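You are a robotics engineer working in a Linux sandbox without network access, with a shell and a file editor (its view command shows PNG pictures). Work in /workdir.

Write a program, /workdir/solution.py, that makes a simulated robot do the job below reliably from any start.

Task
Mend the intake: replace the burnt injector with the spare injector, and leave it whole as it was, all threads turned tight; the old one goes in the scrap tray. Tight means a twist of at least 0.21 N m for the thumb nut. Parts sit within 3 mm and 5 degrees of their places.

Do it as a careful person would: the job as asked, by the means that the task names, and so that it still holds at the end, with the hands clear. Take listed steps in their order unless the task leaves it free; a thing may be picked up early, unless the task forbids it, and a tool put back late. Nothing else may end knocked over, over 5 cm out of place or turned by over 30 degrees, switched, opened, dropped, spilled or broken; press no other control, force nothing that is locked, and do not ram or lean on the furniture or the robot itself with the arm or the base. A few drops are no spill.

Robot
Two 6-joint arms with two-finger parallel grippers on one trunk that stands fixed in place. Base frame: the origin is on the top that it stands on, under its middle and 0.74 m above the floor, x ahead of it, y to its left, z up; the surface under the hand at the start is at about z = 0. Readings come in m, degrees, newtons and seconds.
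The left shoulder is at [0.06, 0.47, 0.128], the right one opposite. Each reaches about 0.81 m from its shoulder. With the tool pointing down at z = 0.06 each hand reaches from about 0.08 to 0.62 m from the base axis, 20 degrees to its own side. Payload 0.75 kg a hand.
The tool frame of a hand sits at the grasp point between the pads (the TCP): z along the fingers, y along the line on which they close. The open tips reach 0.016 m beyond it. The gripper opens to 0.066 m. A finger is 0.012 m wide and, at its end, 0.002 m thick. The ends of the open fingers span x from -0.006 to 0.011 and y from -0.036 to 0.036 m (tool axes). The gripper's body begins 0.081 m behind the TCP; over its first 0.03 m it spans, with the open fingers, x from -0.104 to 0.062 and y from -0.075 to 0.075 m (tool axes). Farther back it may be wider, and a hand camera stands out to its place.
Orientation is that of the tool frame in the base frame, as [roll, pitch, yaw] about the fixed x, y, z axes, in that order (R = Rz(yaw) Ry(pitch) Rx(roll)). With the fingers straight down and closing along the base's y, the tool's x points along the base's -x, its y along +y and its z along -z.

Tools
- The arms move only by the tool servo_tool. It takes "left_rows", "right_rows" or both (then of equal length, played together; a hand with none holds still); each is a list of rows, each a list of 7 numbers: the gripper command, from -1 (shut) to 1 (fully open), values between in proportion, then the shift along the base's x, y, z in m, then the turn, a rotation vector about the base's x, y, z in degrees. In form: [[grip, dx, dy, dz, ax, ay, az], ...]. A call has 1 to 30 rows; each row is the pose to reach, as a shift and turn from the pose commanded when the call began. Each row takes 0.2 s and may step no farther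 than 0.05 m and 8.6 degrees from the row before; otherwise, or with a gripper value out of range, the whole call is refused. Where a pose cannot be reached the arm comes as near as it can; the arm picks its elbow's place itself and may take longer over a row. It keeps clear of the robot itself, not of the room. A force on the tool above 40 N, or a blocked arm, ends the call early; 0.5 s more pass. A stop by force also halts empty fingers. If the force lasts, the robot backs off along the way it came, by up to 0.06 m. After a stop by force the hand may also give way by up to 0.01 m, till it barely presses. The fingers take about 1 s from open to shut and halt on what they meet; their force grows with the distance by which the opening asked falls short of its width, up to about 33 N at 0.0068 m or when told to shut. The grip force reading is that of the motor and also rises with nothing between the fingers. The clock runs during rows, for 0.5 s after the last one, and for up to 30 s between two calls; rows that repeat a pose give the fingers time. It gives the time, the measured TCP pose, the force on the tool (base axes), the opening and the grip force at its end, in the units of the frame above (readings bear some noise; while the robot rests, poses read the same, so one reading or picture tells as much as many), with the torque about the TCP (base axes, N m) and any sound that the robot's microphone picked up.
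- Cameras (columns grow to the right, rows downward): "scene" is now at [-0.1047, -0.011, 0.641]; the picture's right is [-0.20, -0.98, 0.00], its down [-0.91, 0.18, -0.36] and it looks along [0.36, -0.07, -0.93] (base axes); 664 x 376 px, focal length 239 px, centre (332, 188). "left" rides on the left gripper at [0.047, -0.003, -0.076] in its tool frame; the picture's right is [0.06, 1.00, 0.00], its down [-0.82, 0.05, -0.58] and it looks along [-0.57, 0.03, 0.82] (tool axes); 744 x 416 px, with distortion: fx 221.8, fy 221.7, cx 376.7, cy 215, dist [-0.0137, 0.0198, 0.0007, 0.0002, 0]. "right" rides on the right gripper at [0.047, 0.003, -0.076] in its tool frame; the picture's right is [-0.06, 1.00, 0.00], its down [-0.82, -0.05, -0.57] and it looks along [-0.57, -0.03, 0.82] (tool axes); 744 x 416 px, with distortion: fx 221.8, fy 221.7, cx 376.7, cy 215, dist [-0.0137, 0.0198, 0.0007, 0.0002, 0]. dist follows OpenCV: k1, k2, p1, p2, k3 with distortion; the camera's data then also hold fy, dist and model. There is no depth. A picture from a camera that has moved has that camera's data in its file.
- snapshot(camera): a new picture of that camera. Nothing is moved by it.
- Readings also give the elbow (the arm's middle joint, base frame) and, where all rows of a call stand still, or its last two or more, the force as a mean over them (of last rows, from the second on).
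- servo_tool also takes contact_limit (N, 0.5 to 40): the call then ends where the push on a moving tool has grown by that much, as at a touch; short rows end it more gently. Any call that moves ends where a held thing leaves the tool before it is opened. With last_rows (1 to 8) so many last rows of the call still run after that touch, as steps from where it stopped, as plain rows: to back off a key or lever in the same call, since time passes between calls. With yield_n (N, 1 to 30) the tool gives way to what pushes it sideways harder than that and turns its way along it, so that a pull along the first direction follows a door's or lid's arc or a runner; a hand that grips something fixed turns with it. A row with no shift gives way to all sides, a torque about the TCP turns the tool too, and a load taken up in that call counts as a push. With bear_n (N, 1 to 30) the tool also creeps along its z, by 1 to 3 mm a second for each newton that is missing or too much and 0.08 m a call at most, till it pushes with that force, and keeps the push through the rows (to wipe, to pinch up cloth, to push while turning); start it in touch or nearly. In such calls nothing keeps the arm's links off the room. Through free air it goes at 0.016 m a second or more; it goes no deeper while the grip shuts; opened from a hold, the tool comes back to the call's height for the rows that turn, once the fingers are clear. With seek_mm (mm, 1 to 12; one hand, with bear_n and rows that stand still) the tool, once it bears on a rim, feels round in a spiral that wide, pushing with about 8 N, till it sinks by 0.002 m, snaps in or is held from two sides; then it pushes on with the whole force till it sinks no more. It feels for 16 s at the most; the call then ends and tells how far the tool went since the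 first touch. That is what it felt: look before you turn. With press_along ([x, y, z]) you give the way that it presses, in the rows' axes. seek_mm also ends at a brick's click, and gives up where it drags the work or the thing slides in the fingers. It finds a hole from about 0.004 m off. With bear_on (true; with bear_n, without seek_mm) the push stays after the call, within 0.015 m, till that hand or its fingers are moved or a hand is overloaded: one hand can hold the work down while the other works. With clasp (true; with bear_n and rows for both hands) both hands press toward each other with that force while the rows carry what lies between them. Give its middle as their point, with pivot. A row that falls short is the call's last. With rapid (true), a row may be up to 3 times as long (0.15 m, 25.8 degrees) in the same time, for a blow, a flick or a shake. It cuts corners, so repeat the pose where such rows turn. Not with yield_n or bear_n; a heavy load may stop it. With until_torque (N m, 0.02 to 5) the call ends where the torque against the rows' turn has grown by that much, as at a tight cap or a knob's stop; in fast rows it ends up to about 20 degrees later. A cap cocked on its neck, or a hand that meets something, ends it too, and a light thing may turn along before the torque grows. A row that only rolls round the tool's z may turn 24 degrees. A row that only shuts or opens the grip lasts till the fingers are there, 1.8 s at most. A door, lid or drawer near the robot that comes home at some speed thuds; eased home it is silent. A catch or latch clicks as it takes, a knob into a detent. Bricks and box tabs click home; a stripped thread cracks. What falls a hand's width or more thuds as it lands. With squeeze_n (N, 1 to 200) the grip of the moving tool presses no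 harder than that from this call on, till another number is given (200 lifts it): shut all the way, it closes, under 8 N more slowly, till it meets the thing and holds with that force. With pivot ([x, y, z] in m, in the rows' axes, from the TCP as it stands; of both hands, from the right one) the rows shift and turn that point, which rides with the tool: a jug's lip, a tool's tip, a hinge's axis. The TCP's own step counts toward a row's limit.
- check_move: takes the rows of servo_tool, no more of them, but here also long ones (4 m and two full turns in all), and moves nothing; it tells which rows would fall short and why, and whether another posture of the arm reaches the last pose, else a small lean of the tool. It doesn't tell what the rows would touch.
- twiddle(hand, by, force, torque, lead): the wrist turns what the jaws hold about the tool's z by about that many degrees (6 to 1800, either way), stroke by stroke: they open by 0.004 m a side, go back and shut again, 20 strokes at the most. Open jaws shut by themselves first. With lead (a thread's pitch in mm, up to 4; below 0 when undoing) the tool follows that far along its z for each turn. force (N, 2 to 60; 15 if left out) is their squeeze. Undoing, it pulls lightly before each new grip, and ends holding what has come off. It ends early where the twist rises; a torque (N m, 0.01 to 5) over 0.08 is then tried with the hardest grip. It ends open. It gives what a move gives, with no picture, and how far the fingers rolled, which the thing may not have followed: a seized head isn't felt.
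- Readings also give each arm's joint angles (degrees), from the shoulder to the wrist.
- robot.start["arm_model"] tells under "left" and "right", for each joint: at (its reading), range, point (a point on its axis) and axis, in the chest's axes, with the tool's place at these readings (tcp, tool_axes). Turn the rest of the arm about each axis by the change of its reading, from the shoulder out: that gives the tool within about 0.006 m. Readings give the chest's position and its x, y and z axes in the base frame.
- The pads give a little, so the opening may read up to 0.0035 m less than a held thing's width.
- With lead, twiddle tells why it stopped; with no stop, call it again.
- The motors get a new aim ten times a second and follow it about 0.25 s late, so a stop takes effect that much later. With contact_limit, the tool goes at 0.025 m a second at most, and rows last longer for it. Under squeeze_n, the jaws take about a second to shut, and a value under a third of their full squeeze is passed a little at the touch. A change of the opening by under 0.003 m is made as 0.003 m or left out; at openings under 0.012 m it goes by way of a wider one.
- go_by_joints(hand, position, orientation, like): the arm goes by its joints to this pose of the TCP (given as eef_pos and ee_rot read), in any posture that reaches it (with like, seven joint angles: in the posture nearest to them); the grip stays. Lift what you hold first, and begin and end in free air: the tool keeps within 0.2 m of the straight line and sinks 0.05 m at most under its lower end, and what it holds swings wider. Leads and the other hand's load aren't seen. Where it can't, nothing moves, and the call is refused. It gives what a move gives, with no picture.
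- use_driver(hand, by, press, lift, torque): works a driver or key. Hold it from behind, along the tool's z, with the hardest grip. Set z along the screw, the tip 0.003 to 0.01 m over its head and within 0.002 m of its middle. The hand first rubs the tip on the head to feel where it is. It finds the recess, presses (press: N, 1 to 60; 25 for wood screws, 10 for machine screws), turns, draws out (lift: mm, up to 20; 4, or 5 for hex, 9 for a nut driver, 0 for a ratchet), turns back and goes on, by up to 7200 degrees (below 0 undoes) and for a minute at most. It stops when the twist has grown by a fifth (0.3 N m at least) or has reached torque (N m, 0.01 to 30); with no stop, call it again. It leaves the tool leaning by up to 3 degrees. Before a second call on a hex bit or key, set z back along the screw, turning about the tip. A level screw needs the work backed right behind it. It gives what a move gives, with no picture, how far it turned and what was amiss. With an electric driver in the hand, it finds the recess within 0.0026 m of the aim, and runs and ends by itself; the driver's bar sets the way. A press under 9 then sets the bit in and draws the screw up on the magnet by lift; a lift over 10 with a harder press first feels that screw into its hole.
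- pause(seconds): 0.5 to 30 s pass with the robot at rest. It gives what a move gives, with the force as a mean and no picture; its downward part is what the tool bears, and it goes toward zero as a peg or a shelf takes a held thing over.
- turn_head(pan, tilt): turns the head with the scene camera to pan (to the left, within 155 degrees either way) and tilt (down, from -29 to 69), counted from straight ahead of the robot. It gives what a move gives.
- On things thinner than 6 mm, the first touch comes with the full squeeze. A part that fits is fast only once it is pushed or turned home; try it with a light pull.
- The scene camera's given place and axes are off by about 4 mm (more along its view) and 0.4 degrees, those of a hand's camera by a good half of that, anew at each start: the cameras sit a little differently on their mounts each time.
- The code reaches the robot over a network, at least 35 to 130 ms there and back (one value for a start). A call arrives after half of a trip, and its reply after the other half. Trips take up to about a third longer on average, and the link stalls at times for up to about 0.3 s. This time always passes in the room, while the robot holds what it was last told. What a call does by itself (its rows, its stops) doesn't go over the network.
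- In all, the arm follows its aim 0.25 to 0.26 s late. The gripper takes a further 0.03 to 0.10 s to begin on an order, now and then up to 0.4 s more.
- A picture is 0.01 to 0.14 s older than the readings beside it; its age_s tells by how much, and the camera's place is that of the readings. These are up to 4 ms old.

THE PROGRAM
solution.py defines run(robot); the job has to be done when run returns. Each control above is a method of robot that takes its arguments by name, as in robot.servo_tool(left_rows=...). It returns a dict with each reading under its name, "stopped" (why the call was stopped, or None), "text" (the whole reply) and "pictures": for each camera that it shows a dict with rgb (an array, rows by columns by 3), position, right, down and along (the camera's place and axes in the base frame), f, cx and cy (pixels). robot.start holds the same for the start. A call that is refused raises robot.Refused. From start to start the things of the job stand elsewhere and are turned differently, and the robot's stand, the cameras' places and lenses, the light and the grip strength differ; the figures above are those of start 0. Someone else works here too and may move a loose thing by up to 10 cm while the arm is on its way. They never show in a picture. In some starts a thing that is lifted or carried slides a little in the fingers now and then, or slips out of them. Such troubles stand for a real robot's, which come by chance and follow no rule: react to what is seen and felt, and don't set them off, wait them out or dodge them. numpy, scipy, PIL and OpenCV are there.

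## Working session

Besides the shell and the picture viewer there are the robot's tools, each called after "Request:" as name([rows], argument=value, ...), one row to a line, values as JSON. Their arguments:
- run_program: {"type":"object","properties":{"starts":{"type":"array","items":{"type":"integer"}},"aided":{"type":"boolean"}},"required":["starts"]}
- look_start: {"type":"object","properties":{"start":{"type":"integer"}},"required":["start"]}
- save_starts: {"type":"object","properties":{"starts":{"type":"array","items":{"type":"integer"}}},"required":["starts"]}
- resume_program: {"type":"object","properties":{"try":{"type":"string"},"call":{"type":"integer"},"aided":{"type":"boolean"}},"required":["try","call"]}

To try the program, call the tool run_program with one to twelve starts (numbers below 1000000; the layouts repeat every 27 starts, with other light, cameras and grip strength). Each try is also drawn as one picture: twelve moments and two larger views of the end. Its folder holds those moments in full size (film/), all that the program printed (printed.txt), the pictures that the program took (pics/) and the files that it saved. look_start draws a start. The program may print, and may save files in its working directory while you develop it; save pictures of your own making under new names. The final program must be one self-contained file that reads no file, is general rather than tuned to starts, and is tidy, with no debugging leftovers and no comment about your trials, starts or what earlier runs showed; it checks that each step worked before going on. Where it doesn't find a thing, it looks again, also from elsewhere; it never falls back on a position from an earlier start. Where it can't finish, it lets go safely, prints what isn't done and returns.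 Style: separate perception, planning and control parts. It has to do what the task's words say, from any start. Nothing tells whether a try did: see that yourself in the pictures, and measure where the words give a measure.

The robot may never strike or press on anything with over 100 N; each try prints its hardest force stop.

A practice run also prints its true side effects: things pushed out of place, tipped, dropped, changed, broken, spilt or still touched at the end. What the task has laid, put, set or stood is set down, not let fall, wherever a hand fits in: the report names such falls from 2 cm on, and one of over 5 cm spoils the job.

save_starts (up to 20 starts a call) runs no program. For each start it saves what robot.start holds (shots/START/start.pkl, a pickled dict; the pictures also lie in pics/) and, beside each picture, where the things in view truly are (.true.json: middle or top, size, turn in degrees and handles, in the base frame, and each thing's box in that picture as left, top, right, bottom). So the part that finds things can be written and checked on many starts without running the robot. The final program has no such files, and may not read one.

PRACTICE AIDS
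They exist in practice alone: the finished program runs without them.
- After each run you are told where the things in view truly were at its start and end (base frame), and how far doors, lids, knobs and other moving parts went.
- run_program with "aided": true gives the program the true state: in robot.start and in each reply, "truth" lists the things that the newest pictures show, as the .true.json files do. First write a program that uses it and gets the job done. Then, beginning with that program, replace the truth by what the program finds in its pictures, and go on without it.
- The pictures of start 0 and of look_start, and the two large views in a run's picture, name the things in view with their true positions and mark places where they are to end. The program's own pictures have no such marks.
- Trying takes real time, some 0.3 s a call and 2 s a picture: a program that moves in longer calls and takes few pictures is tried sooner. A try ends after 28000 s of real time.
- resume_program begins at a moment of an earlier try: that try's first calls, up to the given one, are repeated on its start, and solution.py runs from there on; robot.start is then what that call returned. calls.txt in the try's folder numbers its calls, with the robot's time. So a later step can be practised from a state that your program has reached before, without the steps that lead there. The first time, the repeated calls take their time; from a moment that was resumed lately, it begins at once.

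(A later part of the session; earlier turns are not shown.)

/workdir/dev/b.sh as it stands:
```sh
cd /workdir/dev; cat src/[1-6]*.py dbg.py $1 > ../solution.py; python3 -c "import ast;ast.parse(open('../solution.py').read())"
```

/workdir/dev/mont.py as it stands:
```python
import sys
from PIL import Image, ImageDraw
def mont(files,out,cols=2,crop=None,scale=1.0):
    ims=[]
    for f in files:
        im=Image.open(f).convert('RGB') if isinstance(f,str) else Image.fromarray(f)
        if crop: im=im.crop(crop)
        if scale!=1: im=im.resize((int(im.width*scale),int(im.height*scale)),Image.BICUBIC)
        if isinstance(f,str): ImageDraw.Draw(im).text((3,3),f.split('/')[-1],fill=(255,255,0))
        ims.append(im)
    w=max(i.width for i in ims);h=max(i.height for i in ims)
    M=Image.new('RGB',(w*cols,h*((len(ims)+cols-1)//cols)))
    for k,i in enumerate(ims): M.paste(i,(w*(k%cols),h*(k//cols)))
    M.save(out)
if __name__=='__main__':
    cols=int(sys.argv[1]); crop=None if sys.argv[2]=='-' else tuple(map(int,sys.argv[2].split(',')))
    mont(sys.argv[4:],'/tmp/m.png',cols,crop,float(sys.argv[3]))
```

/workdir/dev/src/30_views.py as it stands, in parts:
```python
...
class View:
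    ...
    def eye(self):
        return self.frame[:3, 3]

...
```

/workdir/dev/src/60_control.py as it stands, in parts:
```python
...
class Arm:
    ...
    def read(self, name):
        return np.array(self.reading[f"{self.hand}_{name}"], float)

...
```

```bash
cd /workdir; cat dev/src/30_views.py dev/src/40_arm.py dev/src/50_calib.py
```

```text
# ======================================================================================
# Perception, part 2: pictures, and fitting shapes to their edges
# ======================================================================================

BENCH_COLOUR = np.array([58.0, 98.0, 138.0])
PIXEL_ORIGIN = 0.5
EDGE_WEIGHT = 0.4


@dataclass
class Body:
    """Shapes at a pose in the base frame."""
    shapes: list
    frame: np.ndarray


@dataclass
class Edges:
    """Visible edge points of some bodies, with the colours expected on both sides."""
    points: np.ndarray
    normals: np.ndarray
    behind: np.ndarray
    ahead: np.ndarray
    source: np.ndarray

    def pick(self, chosen):
        return Edges(self.points[chosen], self.normals[chosen], self.behind[chosen],
                     self.ahead[chosen], self.source[chosen])


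@dataclass
class Match:
    """The motion that lays bodies onto their picture, and how much of their outline agrees."""
    motion: np.ndarray
    share: float
    count: int
    amounts: np.ndarray
    information: np.ndarray


class View:
    """One picture with its lens and the believed pose of its camera."""

    def __init__(self, picture):
        self.rgb = np.asarray(picture["rgb"])
        axes = np.column_stack([picture["right"], picture["down"], picture["along"]])
        self.frame = pose(picture["position"], Rotation.from_matrix(axes).as_matrix())
        self.focal = np.array([picture["f"], picture.get("fy", picture["f"])], float)
        self.centre = np.array([picture["cx"], picture["cy"]], float) - PIXEL_ORIGIN
        self.lens = np.array(picture.get("dist", np.zeros(5)), float)
        self.size = np.array(self.rgb.shape[1::-1])
        self._blurred = {}

    @property
    def eye(self):
        return self.frame[:3, 3]

    def _distort(self, flat):
        k1, k2, p1, p2, k3 = self.lens
        x, y = flat[..., 0], flat[..., 1]
        r2 = np.minimum(x * x + y * y, 5.0)
        gain = 1 + r2 * (k1 + r2 * (k2 + r2 * k3))
        return np.stack([x * gain + 2 * p1 * x * y + p2 * (r2 + 2 * x * x),
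                         y * gain + 2 * p2 * x * y + p1 * (r2 + 2 * y * y)], -1)

    def project(self, points):
        local = (np.asarray(points, float) - self.eye) @ self.frame[:3, :3]
        flat = np.clip(local[..., :2] / np.maximum(local[..., 2:], 1e-4), -9, 9)
        return self._distort(flat) * self.focal + self.centre

    def rays(self, pixels):
        seen = (np.asarray(pixels, float) - self.centre) / self.focal
        flat = seen.copy()
        for _ in range(8):
            flat += 0.8 * (seen - self._distort(flat))
        return unit(np.concatenate([flat, np.ones_like(flat[..., :1])], -1)) @ self.frame[:3, :3].T

    def on_level(self, pixels, height):
        """Where the rays of some pixels meet a level plane."""
        rays = self.rays(pixels)
        return self.eye + rays * (height - self.eye[2]) / np.minimum(rays[..., 2:], -1e-3)

    def inside(self, pixels, margin=2):
        return np.all((pixels >= margin) & (pixels <= self.size - 1 - margin), axis=-1)

    def colours(self, pixels, blur):
        if blur not in self._blurred:
            self._blurred[blur] = cv2.GaussianBlur(self.rgb.astype(np.float32), (0, 0), blur)
        grid = np.asarray(pixels, np.float32).reshape(len(pixels), -1, 2)
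        found = cv2.remap(self._blurred[blur], grid, None, cv2.INTER_LINEAR,
                          borderMode=cv2.BORDER_REPLICATE)
        return found.reshape(*np.shape(pixels)[:-1], 3)

    def trace(self, bodies, pixels):
        """Distance, expected colour and body number (-1 for the bench) at some pixels."""
        rays = self.rays(pixels)
        depth = -self.eye[2] / np.minimum(rays[:, 2], -1e-3)
        colour, owner = np.tile(BENCH_COLOUR, (len(rays), 1)), np.full(len(rays), -1)
        for number, body in enumerate(bodies):
            eye, local = apply(inverse(body.frame), self.eye), rays @ body.frame[:3, :3]
            for shape in body.shapes:
                distance, normal = shape.hit(eye, local)
                nearer = distance < np.where(owner < 0, np.inf, depth)
                light = 0.74 + 0.26 * (normal[nearer] @ body.frame[2, :3])
                depth[nearer], owner[nearer] = distance[nearer], number
                colour[nearer] = light[:, None] * shape.colour
        return depth, colour, owner

    def edges(self, bodies, others=(), least_contrast=18.0):
        """The edges of the bodies that should show, given the other bodies round them."""
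        points, tangents, source = [], [], []
        for number, body in enumerate(bodies):
            eye = apply(inverse(body.frame), self.eye)
            for index, shape in enumerate(body.shapes):
                p, t = shape.outline(eye)
                points.append(apply(body.frame, p))
                tangents.append(t @ body.frame[:3, :3].T)
                source.append(np.column_stack([np.tile([number, index], (len(p), 1)), np.arange(len(p))]))
        points, tangents, source = np.vstack(points), np.vstack(tangents), np.vstack(source)
        pixels = self.project(points)
        along = unit(self.project(points + 1e-4 * tangents) - pixels)
        _, spaced = np.unique(np.column_stack([np.round(pixels / 1.5), source[:, :2]]), axis=0,
                              return_index=True)
        keep = spaced[self.inside(pixels[spaced], 3)]
        points, pixels, source = points[keep], pixels[keep], source[keep]
        normals = along[keep, ::-1] * [1, -1]
        steps = np.array([-1.3, -0.15, 0.15, 1.3])[:, None, None]
        depth, colour, _ = self.trace([*bodies, *others], (pixels + steps * normals).reshape(-1, 2))
        depth, colour = depth.reshape(4, -1), colour.reshape(4, -1, 3)
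        distance = np.linalg.norm(points - self.eye, axis=1)
        exposed = depth[1:3].max(0) > distance - 0.6 * MM
        exposed &= np.abs(depth[1:3] - distance).min(0) < 0.025 * distance
        sharp = np.linalg.norm(colour[2] - colour[1], axis=1) > 0.7 * least_contrast
        plain = np.linalg.norm(colour[3] - colour[0], axis=1) > least_contrast
        plain &= np.sum((colour[3] - colour[0]) * (colour[2] - colour[1]), axis=1) > 0
        return Edges(points, normals, colour[0], colour[3], source).pick(exposed & sharp & plain)

    def strength(self, edges, pixels, blur):
        """How much the picture looks like each expected edge at the pixels (edges, places, 2)."""
        step = max(0.8, blur) * edges.normals[:, None]
        change = self.colours(pixels + step, blur) - self.colours(pixels - step, blur)
        agreeing = np.einsum("npc,nc->np", change, unit(edges.ahead - edges.behind))
        return np.maximum(agreeing, 0) ** 2 / (np.linalg.norm(change, axis=2) + 1e-6)

    def offsets(self, edges, pixels, reach):
        """For each edge, the way along its normal to the best match and the trust in that match."""
        steps = np.arange(-reach - 0.5, reach + 0.75, 0.5)
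        profile = self.strength(edges, pixels[:, None] + steps[:, None] * edges.normals[:, None], 0.7)
        peaks = (profile[:, 1:-1] >= profile[:, :-2]) & (profile[:, 1:-1] > profile[:, 2:])
        worth = peaks * np.sqrt(profile[:, 1:-1]) * np.exp(-0.5 * (steps[1:-1] / reach) ** 2)
        best, rows = worth.argmax(1) + 1, np.arange(len(pixels))
        before, top, after = (profile[rows, best + k] for k in (-1, 0, 1))
        fine = np.clip(0.25 * (after - before) / np.maximum(2 * top - before - after, 1e-6), -0.5, 0.5)
        trust = np.clip((top - 3.0) / 14.0, 0, 1) * (worth.max(1) > 0) * self.inside(pixels)
        return steps[best] + fine, trust


def freedom(pivot, shifts=(), turns=()):
    """Small motions of one standard deviation each: shifts, and turns about the pivot."""
    rows = [np.r_[shift, 0, 0, 0] for shift in shifts]
    rows += [np.r_[np.cross(pivot, np.radians(turn)), np.radians(turn)] for turn in turns]
    return np.array(rows)


def motion_of(twist, pivot):
    """The finite motion for a twist, exact for turns about the pivot."""
    turn = turn_about(pivot, np.degrees(twist[3:]))
    return shifted(turn, twist[:3] + np.cross(twist[3:], pivot))


def rough_guesses(view, edges, free, pivot, keep):
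    """The most promising amounts of the free motions, from a randomised search."""
    random = np.random.default_rng(1)
    edges = edges.pick(random.permutation(len(edges.points))[:220])
    guesses = np.zeros((1, len(free)))
    for spread, blur, survivors in ((1.2, 3.0, 40), (0.4, 2.0, 25), (0.15, 1.2, 12)):
        parents = guesses[random.integers(len(guesses), size=1300)]
        guesses = np.vstack([guesses, parents + spread * random.normal(size=parents.shape)])
        twists = guesses @ free
        turns = Rotation.from_rotvec(twists[:, 3:]).as_matrix()
        moved = np.einsum("gij,nj->ngi", turns, edges.points - pivot) + pivot
        moved += twists[:, :3] + np.cross(twists[:, 3:], pivot)
        score = np.tanh(view.strength(edges, view.project(moved), blur) / 22.0).mean(0)
        guesses = guesses[np.argsort(0.002 * np.sum(guesses ** 2, 1) - score)[:survivors]]
    chosen = [guesses[0]]
    for guess in guesses[1:]:
        if len(chosen) < keep and min(norm(guess - other) for other in chosen) > 0.8:
            chosen.append(guess)
    return chosen


def refine(view, bodies, others, free, pivot, amounts, reaches=(5.0, 3.0, 2.0)):
    """Robust least squares on the distances between expected and seen edges."""
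    information = np.eye(len(free))
    for reach in reaches:
        start = motion_of(amounts @ free, pivot)
        edges = view.edges([Body(b.shapes, start @ b.frame) for b in bodies], others)
        if len(edges.points) < 8:
            return Match(start, 0.0, 0, amounts, information)
        home = apply(inverse(start), edges.points)
        for _ in range(3):
            points = apply(motion_of(amounts @ free, pivot), home)
            pixels = view.project(points)
            wanted, trust = view.offsets(edges, pixels, reach)
            speeds = free[None, :, :3] + np.cross(free[None, :, 3:], points[:, None])
            slopes = (view.project(points[:, None] + 1e-3 * speeds) - pixels[:, None]) / 1e-3
            slopes = np.einsum("nkc,nc->nk", slopes, edges.normals)
            step = np.zeros(len(free))
            for _ in range(4):
                weights = EDGE_WEIGHT * trust / (1 + ((wanted - slopes @ step) / (0.25 * reach)) ** 2)
                information = slopes.T @ (weights[:, None] * slopes) + np.eye(len(free))
                step = np.linalg.solve(information, slopes.T @ (weights * wanted) - amounts)
            amounts = amounts + step
    share = np.mean(trust * np.exp(-0.5 * ((wanted - slopes @ step) / 0.8) ** 2))
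    return Match(motion_of(amounts @ free, pivot), float(share), len(trust), amounts, information)


def fit(view, bodies, others, pivot, free, search=True):
    """Move the bodies together, within the given freedom, onto their edges in the picture."""
    guesses = [np.zeros(len(free))]
    if search:
        edges = view.edges(bodies, others)
        if len(edges.points) >= 8:
            guesses += rough_guesses(view, edges, free, pivot, 2)
    return max((refine(view, bodies, others, free, pivot, guess) for guess in guesses),
               key=lambda match: match.share)


# ======================================================================================
# Planning, part 1: the arms' kinematics
# ======================================================================================

MOVING_JOINTS = [0, 1, 3, 4, 5, 6]


def about_z(angle):
    c, s = np.cos(np.radians(angle)), np.sin(np.radians(angle))
    return np.array([[c, -s, 0], [s, c, 0], [0, 0, 1]])


def about_y(angle):
    c, s = np.cos(np.radians(angle)), np.sin(np.radians(angle))
    return np.array([[c, 0, s], [0, 1, 0], [-s, 0, c]])


class Linkage:
    """An arm with waist, shoulder, elbow and a three-joint wrist, measured from its model."""

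    def __init__(self, model, chest):
        points, at = np.array(model["point"]) + chest, np.array(model["at"])
        self.side = float(np.sign(model["axis"][0][2]))
        self.shoulder, elbow, wrist = points[1], points[3], points[5]
        self.upper, self.fore = norm(elbow - self.shoulder), norm(wrist - elbow)
        self.hand = norm(np.array(model["tcp"]) + chest - wrist)
        upper_arm = about_z(-self.side * at[0]) @ (elbow - self.shoulder)
        self.crook = float(np.degrees(np.arctan2(upper_arm[0], upper_arm[2]))) - at[1]
        self.limits = np.array(model["range"])[MOVING_JOINTS]

    def forward(self, q):
        """The tool's pose, and the places of elbow and wrist."""
        waist = about_z(self.side * q[0])
        elbow = self.shoulder + self.upper * (waist @ about_y(q[1] + self.crook))[:, 2]
        forearm = waist @ about_y(q[1] + q[2])
        wrist = elbow + self.fore * forearm[:, 2]
        axes = forearm @ about_z(self.side * q[3]) @ about_y(q[4]) @ about_z(self.side * q[5])
        return pose(wrist + self.hand * axes[:, 2], axes), elbow, wrist

    def solve(self, tool):
        """Joint angles (elbow up, wrist bent down) for a tool pose, or None beyond reach."""
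        reach = tool[:3, 3] - self.hand * tool[:3, 2] - self.shoulder
        span = norm(reach)
        if not 0.1 < span < self.upper + self.fore:
            return None
        bend = np.arccos((span ** 2 - self.upper ** 2 - self.fore ** 2) / (2 * self.upper * self.fore))
        lean = np.arctan2(norm(reach[:2]), reach[2])
        lean -= np.arctan2(self.fore * np.sin(bend), self.upper + self.fore * np.cos(bend))
        waist, shoulder, elbow = heading(reach), np.degrees(lean) - self.crook, np.degrees(bend) + self.crook
        rest = (about_z(waist) @ about_y(shoulder + elbow)).T @ tool[:3, :3]
        roll, spin = heading(rest[:2, 2]), heading([-rest[2, 0], rest[2, 1]])
        pitch = np.degrees(np.arccos(np.clip(rest[2, 2], -1, 1)))
        return np.array([self.side * waist, shoulder, elbow, self.side * roll, pitch, self.side * spin])

    def jacobian(self, q):
        """The tool's shift (m) and turn (degrees) for one degree of each joint."""
        tool = self.forward(q)[0]
        return np.column_stack([np.concatenate(difference(self.forward(q + 1e-3 * e)[0], tool)) / 1e-3
                                for e in np.eye(6)])


# ======================================================================================
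# Perception, part 3: where a hand truly is
# ======================================================================================

class HandEstimate:
    """A Kalman filter on what lies between an arm's readings and its true pose.

    Its state: six joint offsets (degrees), the arm's stand against the intake (x, y in mm and a
    turn), and a passing residue at the tool (shift in mm and turn) that fades as the arm moves.
    """

    LASTING = np.array([1.5, 1.2, 1.5, 3.0, 3.5, 2.0, 3.0, 3.0, 0.7])
    PASSING = np.array([1.2, 1.2, 1.2, 0.45, 0.45, 0.45])

    def __init__(self, linkage, centre):
        self.linkage, self.centre = linkage, centre
        self.state = np.zeros(15)
        self.covariance = np.diag(np.r_[self.LASTING, self.PASSING] ** 2)
        self.joints = None

    def tool(self, joints, state=None):
        state = self.state if state is None else state
        tool = self.linkage.forward(joints + state[:6])[0]
        tool = shifted(turn_about(self.centre, state[8] * Z), np.r_[state[6:8], 0] * MM) @ tool
        return pose(tool[:3, 3] + state[9:12] * MM, rotation(state[12:]) @ tool[:3, :3])

    def joints_for(self, tool):
        """The joint readings at which the hand is truly at that pose, or None beyond reach."""
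        state = self.state
        tool = pose(tool[:3, 3] - state[9:12] * MM, rotation(-state[12:]) @ tool[:3, :3])
        tool = inverse(shifted(turn_about(self.centre, state[8] * Z), np.r_[state[6:8], 0] * MM)) @ tool
        joints = self.linkage.solve(tool)
        return None if joints is None else joints - state[:6]

    def age(self, joints, least=0.15):
        """Let the residue fade by how far the arm has come since the last look."""
        moved = 99.0 if self.joints is None else norm((joints - self.joints) * [1, 1, 1, 1, 0.5, 0.2])
        kept = np.exp(-least - moved / 25.0)
        fade = np.r_[np.ones(9), np.full(6, kept)]
        self.state, self.joints = self.state * fade, joints
        self.covariance = self.covariance * np.outer(fade, fade)
        self.covariance[9:, 9:] += np.diag((1 - kept ** 2) * self.PASSING ** 2)

    def spread(self, joints, widen=1.0):
        """A root of the covariance, and for each of its columns how the room seems to move."""
        root = np.linalg.cholesky(self.covariance) * widen
        tool, rows = self.tool(joints), []
        for column in root.T:
            change = tool @ inverse(self.tool(joints, self.state + 0.01 * column))
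            rows.append(np.r_[change[:3, 3], np.radians(rotation_vector(change))] / 0.01)
        return root, np.array(rows)

    def absorb(self, root, match):
        self.state = self.state + root @ match.amounts
        self.covariance = root @ np.linalg.inv(match.information) @ root.T + 1e-6 * np.eye(15)
```

```bash
cd /workdir; cat dev/src/60_control.py dev/dbg.py dev/e7.py dev/sheet.py dev/lay.py
```

```text
# ======================================================================================
# Control: one arm with its hand and camera
# ======================================================================================

FULL_OPENING = 0.066


class Drive:
    """Tracks the pose that an arm is commanded to, and how far its joints lag behind that.

    A joint comes to rest short of its command by a sag, plus a dead band against its last
    direction. A Kalman filter learns both, and any error in the commanded pose, from free moves.
    """

    BAND = np.array([0.27, 0.55, 0.5, 0.25, 0.25, 0.35])
    SAG = np.array([0.1, 0.4, 0.5, 0.3, 0.3, 0.15])

    def __init__(self, linkage, joints):
        self.linkage, self.joints = linkage, joints
        self.sag, self.band = np.zeros(6), self.BAND.copy()
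        self.covariance = np.diag(np.r_[np.zeros(6), self.SAG, 0.35 * self.BAND] ** 2)
        self.restart(joints)

    def restart(self, joints):
        """Begin anew where the robot itself has changed the command."""
        self.aim = self.linkage.forward(joints)[0]
        self.covariance[:6, :] = self.covariance[:, :6] = 0
        self.covariance[:6, :6] = np.diag([4.0, 4.0, 5.0, 1.0, 1.0, 0.6]) ** 2

    def aimed_joints(self, joints):
        shift, turn = difference(self.aim, self.linkage.forward(joints)[0])
        solved = self.linkage.solve(self.aim)
        if solved is None:
            return joints + np.linalg.lstsq(self.linkage.jacobian(joints), np.r_[shift, turn], rcond=1e-4)[0]
        return joints + wrap(solved - joints)

    def strain(self, joints):
        return self.aimed_joints(joints) - joints - self.sag

    def learn(self, joints, direction):
        """Take in where the joints came to rest; direction is -1 to 1, and 0 where one stood still."""
        kept = np.exp(-0.002 - norm((joints - self.joints)[1:5]) / 90.0)
        fade = np.r_[np.ones(6), np.full(6, kept), np.ones(6)]
        self.joints, self.sag = joints, self.sag * kept
        growth = np.r_[np.full(3, 0.05), np.full(3, 0.02), np.sqrt(1 - kept ** 2) * self.SAG,
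                       (0.02 + 0.2 * np.sqrt(1 - kept ** 2)) * self.BAND]
        self.covariance = self.covariance * np.outer(fade, fade) + np.diag(growth ** 2)
        to_base = np.eye(6) * MM
        to_base[3:, 3:] = self.aim[:3, :3]
        slopes = np.hstack([-np.linalg.solve(self.linkage.jacobian(joints), to_base), np.eye(6), np.diag(direction)])
        surprise = self.strain(joints) - direction * self.band
        noise = np.diag((0.1 + (1 - np.abs(direction)) * self.band) ** 2)
        if surprise @ np.linalg.solve(slopes @ self.covariance @ slopes.T + noise, surprise) > 60:
            self.covariance[:6, :6] += np.diag([8.0, 8.0, 8.0, 1.5, 1.5, 1.5]) ** 2
        gain = self.covariance @ slopes.T @ np.linalg.inv(slopes @ self.covariance @ slopes.T + noise)
        change = gain @ surprise
        self.covariance -= gain @ slopes @ self.covariance
        self.aim = pose(self.aim[:3, 3] + change[:3] * MM, self.aim[:3, :3] @ rotation(change[3:6]))
        self.sag += change[6:12]
        self.band = np.clip(self.band + change[12:], 0.2 * self.BAND, 3.5 * self.BAND)


class Arm:
    """Moves one arm to true poses, and looks through its camera."""

    def __init__(self, robot, hand, centre):
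        self.robot, self.hand, self.reading = robot, hand, robot.start
        self.linkage = Linkage(robot.start["arm_model"][hand], np.array(robot.start["chest position"]))
        self.estimate = HandEstimate(self.linkage, centre)
        self.drive = Drive(self.linkage, self.joints)
        self.grip = 1.0
        self.mount = None
        self.held = None

    def read(self, name):
        return np.array(self.reading[f"{self.hand}_{name}"], float)

    @property
    def read_pose(self):
        return pose(self.read("eef_pos"), Rotation.from_euler("xyz", self.read("ee_rot"), degrees=True).as_matrix())

    @property
    def joints(self):
        coarse = self.read("joint angles")[MOVING_JOINTS]
        solved = self.linkage.solve(self.read_pose)
        return solved if solved is not None and np.abs(solved - coarse).max() < 0.4 else coarse

    @property
    def tool(self):
        return self.estimate.tool(self.joints)

    @property
    def opening(self):
        return float(self.read("opening"))

    def send(self, aims, **options):
        """Play commanded poses as the rows of one call; returns why it stopped, if it did."""
        rows = [[self.grip, *np.concatenate(difference(aim, self.drive.aim)).tolist()] for aim in aims]
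        self.reading = self.robot.servo_tool(**{f"{self.hand}_rows": rows}, **options)
        self.drive.aim = aims[-1]
        if self.reading["stopped"]:
            self.drive.restart(self.joints)
        return self.reading["stopped"]

    def command(self, aims, step=0.03, turn=7.0, **options):
        """Command joint angles in turn, with as many rows between them as the limits ask for."""
        rows, last = [], self.drive.aimed_joints(self.joints)
        for aim in aims:
            shift, twist = difference(self.linkage.forward(aim)[0], self.linkage.forward(last)[0])
            rolling = np.abs(aim - last)[:5].max() < 1e-6
            count = int(np.ceil(max(norm(shift) / step, norm(twist) / (20.0 if rolling else turn),
                                    np.abs(aim - last)[:5].max() / 12, 1e-3)))
            rows += [self.linkage.forward(last + (aim - last) * (k + 1) / count)[0] for k in range(count)]
            last = aim
        per_call = min(30, max(1, int(170 * len(rows) / (1e-6 + sum(
            norm(difference(b, a)[1]) for a, b in zip([self.drive.aim, *rows], rows))))))
        for k in range(0, len(rows), per_call):
            if self.send(rows[k:k + per_call], **options):
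                break
        return self.reading["stopped"]

    def follow(self, path, free=True, load=0.0, **options):
        """Go through joint readings, each joint aimed past its goal by its sag and dead band."""
        drive, last, aims = self.drive, self.joints, []
        direction = np.clip(drive.strain(last) / drive.band, -1, 1)
        run = np.zeros(6)
        for joints in path:
            change = joints - last
            direction = np.clip(direction + change / 0.04, -1, 1)
            run = np.where(change * run > 0, run + change, change)
            aims.append(joints + drive.sag + direction * drive.band + load)
            last = joints
        before = self.joints
        if self.command(aims, **options):
            return self.reading["stopped"]
        if free:
            moved = (np.abs(self.joints - before) > 0.12) | (np.abs(run) > 0.12)
            drive.learn(self.joints, np.where(moved & (np.abs(direction) == 1), direction, 0.0))
        return None

    def line(self, goal, step=0.01, **options):
        start = self.tool
        shift, turn = difference(goal, start)
        count = int(np.ceil(max(norm(shift) / step, norm(turn) / 6.0, 1)))
        path = [self.estimate.joints_for(between(start, goal, (k + 1) / count)) for k in range(count)]
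        return self.follow(path, step=max(1.6 * step, 0.012), **options)

    def settle(self, goal, within=0.6 * MM, tilt=0.5, tries=5):
        for k in range(tries):
            shift, turn = difference(goal, self.tool)
            if norm(shift * [1, 1, 0.4]) < within and norm(turn) < tilt:
                return True
            print('  settle', k, shift * 1000, turn)
            self.line(goal)
        return False

    def jaws(self, opening, **options):
        self.grip = float(np.clip(2 * opening / FULL_OPENING - 1, -1, 1))
        self.send([self.drive.aim], **options)

    def picture(self):
        view = View(self.robot.snapshot(camera=self.hand)["pictures"][self.hand])
        if self.mount is None:
            free = freedom(view.eye, 2 * MM * np.eye(3), 0.2 * np.eye(3))
            match = fit(view, finger_bodies(self.read_pose, self.opening), [], view.eye, free)
            self.mount = inverse(self.read_pose) @ inverse(match.motion) @ view.frame
        view.frame = self.tool @ self.mount
        return view

    def look(self, landmarks, others=()):
        self.estimate.age(self.joints)
        view = self.picture()
        others = [*others, *finger_bodies(self.tool, self.opening)]
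        if self.held:
            others.append(Body(self.held.shapes, self.tool @ self.held.frame))
        root, free = self.estimate.spread(self.joints)
        match = fit(view, landmarks, others, view.eye, free)
        before = self.tool
        if match.share > 0.35:
            self.estimate.absorb(root, match)
        view.frame = self.tool @ self.mount
        print('look', round(match.share, 2), match.count, np.round(difference(self.tool, before)[0] * 1000, 1), np.round(difference(self.tool, before)[1], 1))
        return view


import pickle
np.set_printoptions(suppress=True, linewidth=200, precision=1)
LOG = []
def keep(arm, view, tag):
    LOG.append(dict(tag=tag, rgb=view.rgb, frame=view.frame, focal=view.focal, centre=view.centre, lens=view.lens, tool=arm.tool, opening=arm.opening))
    pickle.dump(LOG, open('log.pkl', 'wb'))
def show(arm, tag, goal=None):
    r = arm.reading
    extra = [l for l in r['text'].split('\n') if l.split(':')[0].split('_')[0].split(' ')[0] not in ('left', 'right', 'chest', 'head', 'time')]
    e = '' if goal is None else 'err %s %s' % (difference(arm.tool, goal)[0] * 1000, difference(arm.tool, goal)[1])
    print(tag, 't', r['time_s'], arm.tool[:3, 3] * 1000, e, 'F', arm.read('wrist_force'), 'Tz', arm.read('torque')[2], 'op', round(arm.opening * 1000, 1), arm.read('finger_force'), 'strain', arm.drive.strain(arm.joints), r['stopped'] or '', extra or '')
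def down(yaw): return rotation([0, 0, yaw]) @ np.diag([-1., 1, -1])
def run(robot):
    F=pose((.12,.05,0)); a=Arm(robot,'left',F[:3,3])
    intake=Body(INTAKE,F); nut=Body(NUT,F@pose((0,-.036,.128))); cap=Body(CAP,F@pose((0,0,.121))); old=Body(injector(BROWN),F@pose((0,0,.066)))
    a.picture()
    def at(p,yaw): return F@pose(p,down(yaw))
    def look(L,tag): keep(a,a.look(L),tag)
    def tr(n): return [(t['centre'],t['yaw'],t['tilt']) for t in a.reading.get('truth',[]) if n in t['name']]
    def roll(by): a.command([a.drive.aimed_joints(a.joints)+[0,0,0,0,0,by]])
    S=[]
    def stat(): S.append((a.joints,a.drive.strain(a.joints),a.read('wrist_force'),a.drive.band.copy())); pickle.dump(S,open('s.pkl','wb'))
    L=[intake,nut,cap,old]
    a.line(at((0,0,.26),-45),.03); look(L,'high')
    g=at((0,-.036,.19),-200); a.line(g); look(L,'n0'); a.settle(g); a.jaws(.04)
    g=at((0,-.036,.162),-200); a.line(g,.006); a.settle(g); show(a,'down',g)
    for k in range(14):
        a.jaws(0)
        roll(270); z0=a.tool[2,3]; show(a,'turned')
        a.line(shifted(a.tool,.004*Z),free=False); stat(); rise=a.tool[2,3]-z0; print(k,'rise',round(rise*1000,1),a.read('wrist_force'),tr('nut'))
        if rise>.0028: break
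        a.line(shifted(a.tool,-rise*Z),free=False)
        a.jaws(.038); g=shifted(g,.00075*Z); roll(-270); a.settle(g,1*MM,1,2)
    a.held=Body(NUT,inverse(a.tool)@shifted(nut.frame,(.00075*(k+1)+rise)*Z))
    look([intake,cap,old],'off')
    a.line(shifted(a.tool,.012*Z)); show(a,'up'); look([intake,cap,old],'up'); print(tr('nut'))
    a.line(shifted(a.tool,.02*Z)); roll(-110);look([intake,cap,old],'up')
    print(a.drive.band,a.drive.sag)
    a.line(at((0,.19,.2),-45),.03)
    a.line(at((0,.19,.09),-45),.02); look([intake,cap,old],'rest')
    h=a.held.frame[2,3]
    g=at((0,.1906,.024+h),-45); a.line(g); a.settle(g); look([intake,cap,old],'rest'); a.settle(g); show(a,'hover',g); print(tr('nut'))
    for k in range(7):
        g=shifted(g,-.004*Z); a.line(g,.004,free=False); show(a,'in',g); print(tr('nut'))
        if a.tool[2,3]-g[2,3]>.002: break
    look([intake,cap,old],'in'); a.jaws(.04); a.held=None; a.line(shifted(a.tool,.05*Z)); look([intake,cap,old],'left'); print(tr('nut'))
    # cap
    a.line(at((0,.15,.2),-90),.03); a.line(at((0,0,.18),-90),.03); look([intake,cap,old],'cap'); a.jaws(.036)
    g=at((0,.002,.143),-90); a.line(g,.006); a.settle(g); look([intake,cap,old],'cap'); a.settle(g); show(a,'atcap',g); a.jaws(0); show(a,'shut',g)
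    a.held=Body(CAP,inverse(a.tool)@cap.frame); g=a.tool
    for k in range(12):
        a.line(shifted(g,.002*(k+1)*Z),.1,free=False); stat(); show(a,'pull',g)
        if a.tool[2,3]-g[2,3]>.008: break
    print(tr('cap'),tr('burnt')); look([intake,old],'capoff')
    a.line(shifted(g,.03*Z)); look([intake,old],'capoff');  print(tr('cap'),tr('burnt'))
import sys,pickle,numpy as np,cv2
sys.path.insert(0,'/workdir/dev')
from mont import mont
def sheet(run,idx=None,crop=(250,20,510,240),scale=1.5,cols=5):
    L=pickle.load(open(run+'/log.pkl','rb')); ims=[]
    print(list(enumerate(l['tag'] for l in L)))
    for i in (idx or range(len(L))):
        im=L[i]['rgb'][crop[1]:crop[3],crop[0]:crop[2]]
        im=cv2.resize(im,None,fx=scale,fy=scale,interpolation=cv2.INTER_CUBIC)
        cv2.putText(im,'%d %s'%(i,L[i]['tag']),(3,12),0,.45,(255,255,0),1); ims.append(im)
    mont(ims,'/tmp/m.png',min(cols,len(ims)))
if __name__=='__main__':
    import glob
    run=glob.glob('/workdir/runs/%s_*'%sys.argv[1].zfill(3))[0]
    kw=eval('dict(%s)'%(sys.argv[2] if len(sys.argv)>2 else '')); sheet(run,**kw)
import json,pickle,sys
def truth(i):
    t={}
    for c in ['scene','left','right']:
        for x in json.load(open(f'/workdir/shots/{i}/pics/000_{c}.true.json'))['things']: t[x['name']]=x
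    return t
if __name__=='__main__':
  for i in map(int,sys.argv[1:]):
    t=truth(i)
    def f(n):
        if n not in t: return '-'
        x=t[n]; p=x.get('centre',x.get('top')); return '%.3f %.3f %.3f y%4d t%s'%(*p,x['yaw'],x.get('tilt'))
    print(i,i%27,'|N',f('thumb nut'),'|S',f('spare injector'),t['spare injector']['size'],'|T',f('intake scrap'),'|L',f('injector change leaflet'))
```

```bash
cd /workdir; ls runs runs/010_start4; cat runs/010_start4/printed.txt; tail -5 runs/010_start4/calls.txt | cut -c1-600; cat shots/4/pics/000_scene.true.json
```

```text
runs:
003_start4
004_start4
006_start31
007_start58
008_start4
009_start4
010_start4

runs/010_start4:
calls.txt
film
film.png
log.pkl
pics
printed.txt
solution.py
look 0.68 682 [0.3 7.1 3.8] [0.5 3.3 1. ]
look 0.55 796 [-0.2 -0.7 -0.4] [-0.2 -0.6 -0.1]
  settle 0 [-1.  -1.2  3.5] [-2.4  0.1 -0.3]
  settle 1 [1.1 1.4 1.8] [-0.2 -0.3  0.3]
  settle 2 [-0.5 -0.1  0.9] [ 0.1  0.2 -0.1]
  settle 3 [-0.4 -2.3  0.9] [-0.5  0.1  0. ]
  settle 4 [ 0.6  0.6 -0.7] [ 0.3 -0.2  0. ]
  settle 0 [-0.7 -0.1 -0.1] [0.2 0.3 0.1]
  settle 1 [-0.4 -0.7 -1.4] [-0.1  0.2  0.1]
  settle 2 [ 1.  -0.4  0. ] [-0.3 -0.3  0.1]
  settle 3 [-0.3 -0.4  1.6] [-0.2  0.2 -0.1]
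  settle 4 [-0.5  0.5 -1.1] [ 0.1  0.2 -0.1]
down t 20.2 [119.8  13.7 162.5] err [-0.2 -0.3  0.5] [-0.2  0.1  0.1] F [ 0.2 -7.6  1.1] Tz 0.05 op 40.0 0.1 strain [-0.3 -0.6  0.4  0.1 -0.  -0.3]  
Traceback (most recent call last):
  File "solution.py", line 791, in run
    roll(270); z0=a.tool[2,3]; show(a,'turned')
    ~~~~^^^^^
  File "solution.py", line 782, in roll
    def roll(by): a.command([a.drive.aimed_joints(a.joints)+[0,0,0,0,0,by]])
                  ~~~~~~~~~^^^^^^^^^^^^^^^^^^^^^^^^^^^^^^^^^^^^^^^^^^^^^^^^^
  File "solution.py", line 695, in command
    if self.send(rows[k:k + per_call], **options):
       ~~~~~~~~~^^^^^^^^^^^^^^^^^^^^^^^^^^^^^^^^^
  File "solution.py", line 676, in send
    self.reading = self.robot.servo_tool(**{f"{self.hand}_rows": rows}, **options)
                   ~~~~~~~~~~~~~~~~~~~~~^^^^^^^^^^^^^^^^^^^^^^^^^^^^^^^^^^^^^^^^^^
Refused: row 1 steps farther than a row can; nothing moved
14 17.9 s servo_tool
15 18.7 s servo_tool
16 19.5 s servo_tool
17 20.2 s servo_tool
18 21.2 s servo_tool
{"time_s": 0.0, "things": [{"name": "spare injector", "centre": [0.188, 0.178, 0.034], "size": [0.02, 0.034, 0.068], "yaw": -153.0, "tilt": 0, "foot_top_z": [0.0, 0.068], "box": [222, 226, 241, 244]}, {"name": "fuel cap", "centre": [0.12, 0.045, 0.133], "size": [0.082, 0.022, 0.024], "yaw": -90.0, "tilt": 0, "foot_top_z": [0.121, 0.145], "box": [265, 235, 313, 251]}, {"name": "thumb nut", "centre": [0.12, 0.014, 0.143], "size": [0.028, 0.028, 0.031], "yaw": -90.0, "tilt": 0, "foot_top_z": [0.128, 0.159], "box": [297, 228, 314, 246]}, {"name": "burnt injector", "centre": [0.113, 0.05, 0.1], "size": [0.02, 0.034, 0.068], "yaw": -90.0, "tilt": 0, "foot_top_z": [0.066, 0.134], "box": [283, 248, 294, 261]}, {"name": "intake scrap", "top": [0.179, -0.149, 0.004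], "size": [0.126, 0.096], "yaw": -74.0}, {"name": "injector change leaflet", "centre": [0.43, 0.01, 0.133], "size": [0.42, 0.193, 0.265], "yaw": -106.0, "tilt": 0, "foot_top_z": [0.0, 0.265], "box": [200, 37, 403, 192]}]}
```

View /workdir/start0/pics/000_scene.png

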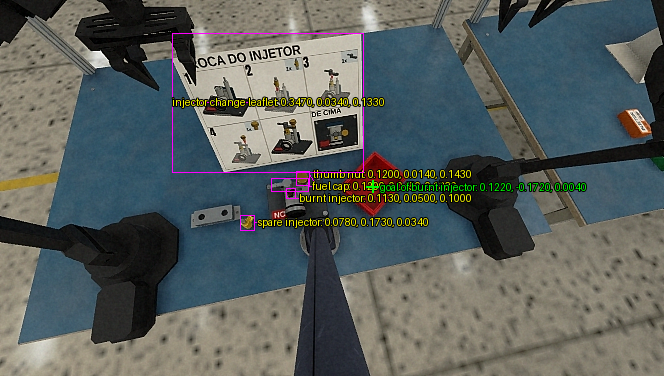

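```bash
cd /workdir; python3 -c "
import pickle,glob
for i in list(range(27))+[27,30,50,104]:
    s=pickle.load(open(f'shots/{i}/start.pkl','rb')); print(i,s['left_eef_pos'],s['left_ee_rot'],s['right_eef_pos'],s['right_ee_rot'])
"; cat dev/e6.py | head -40
```

```text
0 [0.2899, 0.2038, 0.3072] [179.1, -0.8, 179.9] [0.3004, -0.4702, 0.3244] [-179.9, -0.9, 179.8]
1 [0.2585, 0.1299, 0.307] [179.0, -0.6, 179.7] [0.2742, -0.09, 0.3062] [-178.9, -0.6, -179.6]
2 [0.3967, 0.4713, 0.301] [180.0, -1.1, 179.9] [0.3073, -0.2838, 0.3084] [-179.5, -0.8, -179.9]
3 [0.2833, 0.2128, 0.3073] [179.1, -0.8, 179.8] [0.3004, -0.4701, 0.3241] [180.0, -0.9, -179.7]
4 [0.2915, 0.201, 0.3076] [179.2, -0.7, 179.8] [0.3007, -0.4706, 0.3242] [179.9, -0.9, -179.9]
5 [0.3006, 0.4687, 0.3382] [180.0, -1.0, -180.0] [0.28, -0.2164, 0.345] [-179.3, -0.6, -179.8]
6 [0.3005, 0.4712, 0.3343] [180.0, -0.9, 180.0] [0.2905, -0.302, 0.3402] [-179.5, -0.9, -179.9]
7 [0.2701, 0.1041, 0.3065] [179.0, -0.6, 179.8] [0.2777, -0.0761, 0.3062] [-179.0, -0.7, -179.5]
8 [0.3967, 0.4718, 0.3012] [180.0, -1.2, -179.9] [0.2684, -0.2318, 0.3083] [-179.2, -0.6, -179.8]
9 [0.3037, 0.1816, 0.3369] [179.1, -0.7, 179.8] [0.281, -0.0639, 0.3062] [-178.9, -0.6, -179.6]
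10 [0.282, 0.3513, 0.3088] [179.5, -0.9, 180.0] [0.3003, -0.4695, 0.3244] [-179.9, -0.9, 179.9]
11 [0.2556, 0.1362, 0.307] [179.0, -0.6, 179.7] [0.2785, -0.0745, 0.3059] [-179.0, -0.6, -179.5]
12 [0.2975, 0.1922, 0.3076] [179.2, -0.7, 179.8] [0.2802, -0.0673, 0.3062] [-179.0, -0.6, -179.5]
13 [0.248, 0.3386, 0.3497] [179.5, -0.7, -180.0] [0.3, -0.47, 0.3241] [-179.9, -1.0, 179.9]
14 [0.3964, 0.4701, 0.3012] [179.9, -1.2, 179.8] [0.3293, -0.3841, 0.3083] [-179.7, -1.0, -180.0]
15 [0.3166, 0.2745, 0.3078] [179.3, -0.9, 179.8] [0.2894, -0.045, 0.3064] [177.2, 1.6, -179.6]
16 [0.3968, 0.4684, 0.3031] [179.8, -1.1, -180.0] [0.3284, -0.4294, 0.3085] [-179.7, -0.9, 179.9]
17 [0.2588, 0.1299, 0.3074] [179.1, -0.6, 179.7] [0.2799, -0.0687, 0.3062] [-179.0, -0.6, -179.5]
18 [0.291, 0.2026, 0.3072] [179.1, -0.7, 179.9] [0.3004, -0.4695, 0.3244] [-179.9, -0.9, 179.9]
19 [0.2942, 0.1979, 0.332] [179.1, -0.8, 179.8] [0.2812, -0.0636, 0.3058] [-178.9, -0.7, -179.6]
20 [0.2556, 0.1362, 0.3073] [179.0, -0.6, 179.7] [0.2779, -0.076, 0.3063] [-178.9, -0.6, -179.6]
21 [0.2857, 0.209, 0.3075] [179.2, -0.8, 179.8] [0.2723, -0.0965, 0.3066] [-178.9, -0.6, -179.7]
22 [0.3007, 0.4688, 0.3411] [179.9, -1.0, 180.0] [0.2818, -0.3095, 0.3467] [-179.4, -0.8, -179.9]
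23 [0.2339, 0.3473, 0.377] [179.5, -0.8, 179.9] [0.3002, -0.4702, 0.3241] [-180.0, -1.0, 179.7]
24 [0.3963, 0.4713, 0.3021] [-180.0, -1.2, 180.0] [0.2617, -0.3964, 0.3092] [-179.7, -0.8, -180.0]
25 [0.2932, 0.199, 0.3074] [179.2, -0.8, 179.9] [0.2802, -0.0682, 0.3063] [-179.0, -0.6, -179.7]
26 [0.3061, 0.1775, 0.3076] [179.2, -0.8, 179.8] [0.2762, -0.082, 0.3062] [-178.9, -0.7, -179.6]
27 [0.2979, 0.1921, 0.3074] [179.2, -0.7, 179.8] [0.3003, -0.4701, 0.324] [-179.9, -1.0, 179.8]
30 [0.2881, 0.2061, 0.3278] [179.2, -0.8, 179.7] [0.277, -0.0787, 0.3063] [-178.9, -0.6, -179.5]
50 [0.2908, 0.3747, 0.3621] [179.7, -1.0, 179.9] [0.3003, -0.4703, 0.324] [-180.0, -1.0, 179.7]
104 [0.3236, 0.4982, 0.3082] [-179.9, -1.1, -179.9] [0.3003, -0.4704, 0.3241] [180.0, -1.0, 179.7]
def run(robot):
    F=pose((.12,.05,0)); a=Arm(robot,'left',F[:3,3])
    intake=Body(INTAKE,F); nut=Body(NUT,F@pose((0,-.036,.128))); cap=Body(CAP,F@pose((0,0,.121))); old=Body(injector(BROWN),F@pose((0,0,.066)))
    a.picture()
    def at(p,yaw): return F@pose(p,down(yaw))
    def look(L,tag): keep(a,a.look(L),tag)
    def tr(n): return [(t['centre'],t['yaw'],t['tilt']) for t in a.reading.get('truth',[]) if n in t['name']]
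    L=[intake,nut,cap,old]
    a.line(at((0,0,.26),-45),.03); look(L,'high')
    cur=a.read_pose
    for z in (0.2,0.06):
      for yaw in (0,-45,-90,-135,-180):
        rows=[[1,*np.concatenate(difference(pose((0.16,0.1,z),down(yaw)),cur))]]+[[1,*np.concatenate(difference(pose((0.16-.005*k,0,z),down(yaw)),cur))] for k in range(28)]
        print(z,yaw,robot.check_move(left_rows=np.array(rows).tolist())['text'][:220])
    g=at((0,-.036,.19),-120); a.line(g); look(L,'n0'); a.settle(g); look(L,'n1'); a.jaws(.04)
    g=at((0,-.036,.162),-120); a.line(g,.006); a.settle(g); show(a,'down',g)
    for k in range(14):
        a.jaws(0); show(a,'shut',g) if k==0 else None
        q=a.joints
        if k==0:
            for s in range(8):
                a.follow([q+[0,0,0,0,0,1.5*(s+1)]],free=False); print(a.joints[5]-q[5],a.lag[5],a.read('torque')[2],tr('nut'))
        a.follow([q+[0,0,0,0,0,120]],turn=8,free=False); z0=a.tool[2,3]; show(a,'turned')
        a.line(shifted(a.tool,.006*Z),free=False); rise=a.tool[2,3]-z0; print(k,'rise',round(rise*1000,1),a.read('wrist_force'),tr('nut'))
        if rise>.004: break
        a.line(shifted(a.tool,-rise*Z))
        a.jaws(.038); g=shifted(g,.0004*Z); a.follow([a.estimate.joints_for(g)],turn=8); a.settle(g,1*MM,1,2)
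    a.held=Body(NUT,inverse(a.tool)@shifted(nut.frame,(.004+rise)*Z))
    look([intake,cap,old],'off')
    a.line(shifted(a.tool,.03*Z)); show(a,'up'); look([intake,cap,old],'up'); print(tr('nut'))
```

```bash
cd /workdir/dev; python3 - <<'E'
import re
s=open('src/60_control.py').read()
s=s.replace("""        self.restart(joints)

    def restart""","""        self.restart(joints)
        self.aim[:3, :3] = np.diag([-1.0, 1.0, -1.0])
        self.covariance[3:6, 3:6] = np.eye(3) * 0.02 ** 2

    def restart""")
s=s.replace("np.full(3, 0.05), np.full(3, 0.02), np.sqrt","np.full(3, 0.02), np.full(3, 0.002), np.sqrt")
s=s.replace("(20.0 if rolling else turn)","turn")
s=s.replace("            rolling = np.abs(aim - last)[:5].max() < 1e-6\n","")
s=s.replace("turn=7.0","turn=8.0")
open('src/60_control.py','w').write(s)
E
sh b.sh e7.py
```

```text
(no output)
```

Request:
run_program(starts=[4], aided=true)

```text
start 4: the program ran to its end; ended at 175 s after 144 calls; force stops 0; side effects: intake cap is still touched; picture: runs/011_start4/film.png
truly, at the start (base frame, m): spare injector middle [0.188, 0.178, 0.034], turned -153.0 degrees; fuel cap middle [0.12, 0.045, 0.133], turned -90.0 degrees; thumb nut middle [0.12, 0.014, 0.143], turned -90.0 degrees; burnt injector middle [0.113, 0.05, 0.1], turned -90.0 degrees; intake scrap top [0.179, -0.149, 0.004], turned -74.0 degrees; injector change leaflet middle [0.43, 0.01, 0.133], turned -106.0 degrees
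truly, at the end (base frame, m): spare injector middle [0.188, 0.178, 0.034], turned -153.0 degrees; fuel cap middle [0.12, 0.045, 0.162], turned -90.0 degrees; thumb nut middle [0.12, 0.239, 0.02], turned -30.0 degrees; burnt injector middle [0.113, 0.05, 0.1], turned -90.0 degrees; intake scrap top [0.179, -0.149, 0.004], turned -74.0 degrees; scrap tray middle [0.179, -0.149, 0.023], turned -74.0 degrees; injector change leaflet middle [0.43, 0.01, 0.133], turned -106.0 degrees
0.  -0.1] F [-0.7 -1.1  1.5] Tz -0.05 op 26.2 32.8 strain [-0.3  0.5  0.4  0.1 -0.1  0.3]  
[([0.12, 0.24, 0.022], -31.0, 0)]
in t 147.2 [120.  240.5  38.2] err [-0.  -0.1  1.6] [-0.1  0.1  0. ] F [ 0.1  1.3 13.8] Tz -0.07 op 26.2 33.0 strain [-0.2  0.8  0.6 -0.  -0.5  0.3]  
[([0.12, 0.24, 0.02], -30.0, 0)]
in t 148.2 [119.9 240.5  38.1] err [-0.1 -0.1  5.4] [-0.3 -0.   0.1] F [-1.   6.6 28.5] Tz 0.0 op 26.2 33.0 strain [ 0.2  1.6  0.8 -0.2 -1.2  0.2]  
[([0.12, 0.24, 0.02], -30.0, 0)]
look 0.82 221 [ 0.1 -0.1 -0.6] [0.1 0.3 0. ]
look 0.7 359 [ 0.3 -0.  -0.4] [ 0.2  0.1 -0.2]
[([0.12, 0.239, 0.02], -30.0, 0)]
look 0.62 583 [-0.1  1.1  0.1] [ 0.2 -0.  -0.1]
  settle 0 [1.3 1.  0.3] [-0.   0.1  0.3]
  settle 1 [-0.1 -0.2  1.9] [-0.1 -0.1 -0.1]
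  settle 2 [-0.3  0.2 -1.6] [-0.2 -0.1 -0.1]
  settle 3 [-0.4  1.2  0.5] [ 0.2 -0.  -0.1]
  settle 4 [-0.7 -0.7  1.2] [-0.3  0.1 -0.1]
look 0.52 577 [-0.  -0.8  0.2] [-0.1 -0.1  0. ]
  settle 0 [-0.5  0.6  1. ] [-0.   0.1 -0. ]
  settle 1 [ 0.3 -0.3  1.3] [-0.1  0.   0.1]
  settle 2 [ 0.6 -0.7  0.8] [-0.2 -0.1  0.2]
atcap t 166.8 [119.8  51.7 143.4] err [-0.2 -0.3  0.4] [-0.1  0.1 -0.2] F [ 0.5  0.3 -3. ] Tz -0.07 op 36.2 0.1 strain [-0.2 -0.5 -0.3 -0.1 -0.1  0.3]  
shut t 167.8 [119.8  50.8 143.4] err [-0.2 -1.2  0.4] [-0.3 -0.  -0.2] F [-0.2 -1.4  0.2] Tz -0.05 op 20.5 32.6 strain [-0.2 -0.6 -0.3 -0.1  0.1  0.2]  
pull t 168.5 [120.1  50.6 145. ] err [ 0.3 -0.2  1.6] [-0.  0. -0.] F [-0.3  0.5 -1.3] Tz -0.08 op 20.5 33.5 strain [-0.2 -0.6 -0.3 -0.1  0.1  0.3]  
pull t 169.3 [119.7  51.1 145.8] err [-0.1  0.3  2.4] [0.2 0.1 0.1] F [-0.5 -0.7 -1.4] Tz -0.01 op 20.5 32.8 strain [ 0.  -0.7 -0.4 -0.2  0.1  0.2]  
pull t 170.1 [120.   50.7 147.5] err [ 0.2 -0.1  4.1] [0.1 0.1 0.1] F [ 0.2  0.9 -2.9] Tz 0.02 op 20.5 33.0 strain [ 0.2 -0.7 -0.5 -0.2  0.2  0.1]  
pull t 170.8 [119.9  51.1 148.7] err [0.  0.3 5.3] [0.2 0.1 0. ] F [ 1.  -0.8 -3.8] Tz -0.02 op 20.5 32.9 strain [ 0.3 -0.7 -0.6 -0.2  0.3  0.2]  
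pull t 171.6 [120.   51.1 151.1] err [0.1 0.3 7.7] [0.1 0.1 0. ] F [-0.6 -1.5 -3.6] Tz 0.02 op 20.5 33.1 strain [ 0.3 -0.6 -0.6 -0.2  0.3  0.3]  
pull t 172.3 [119.9  51.3 153.5] err [ 0.1  0.5 10.1] [0.1 0.1 0.1] F [-0.6  0.6 -3.2] Tz 0.01 op 20.5 32.9 strain [ 0.3 -0.6 -0.6 -0.2  0.3  0.2]  
[([0.12, 0.045, 0.143], -90.0, 1)] [([0.113, 0.05, 0.1], -90.0, 0)]
look 0.61 432 [-0.1  0.1 -0.1] [ 0.   0.  -0.1]
look 0.64 470 [ 0.1  0.2 -0.2] [ 0.1  0.  -0.1]
[([0.12, 0.045, 0.161], -90.0, 1)] [([0.113, 0.05, 0.1], -90.0, 0)]
```

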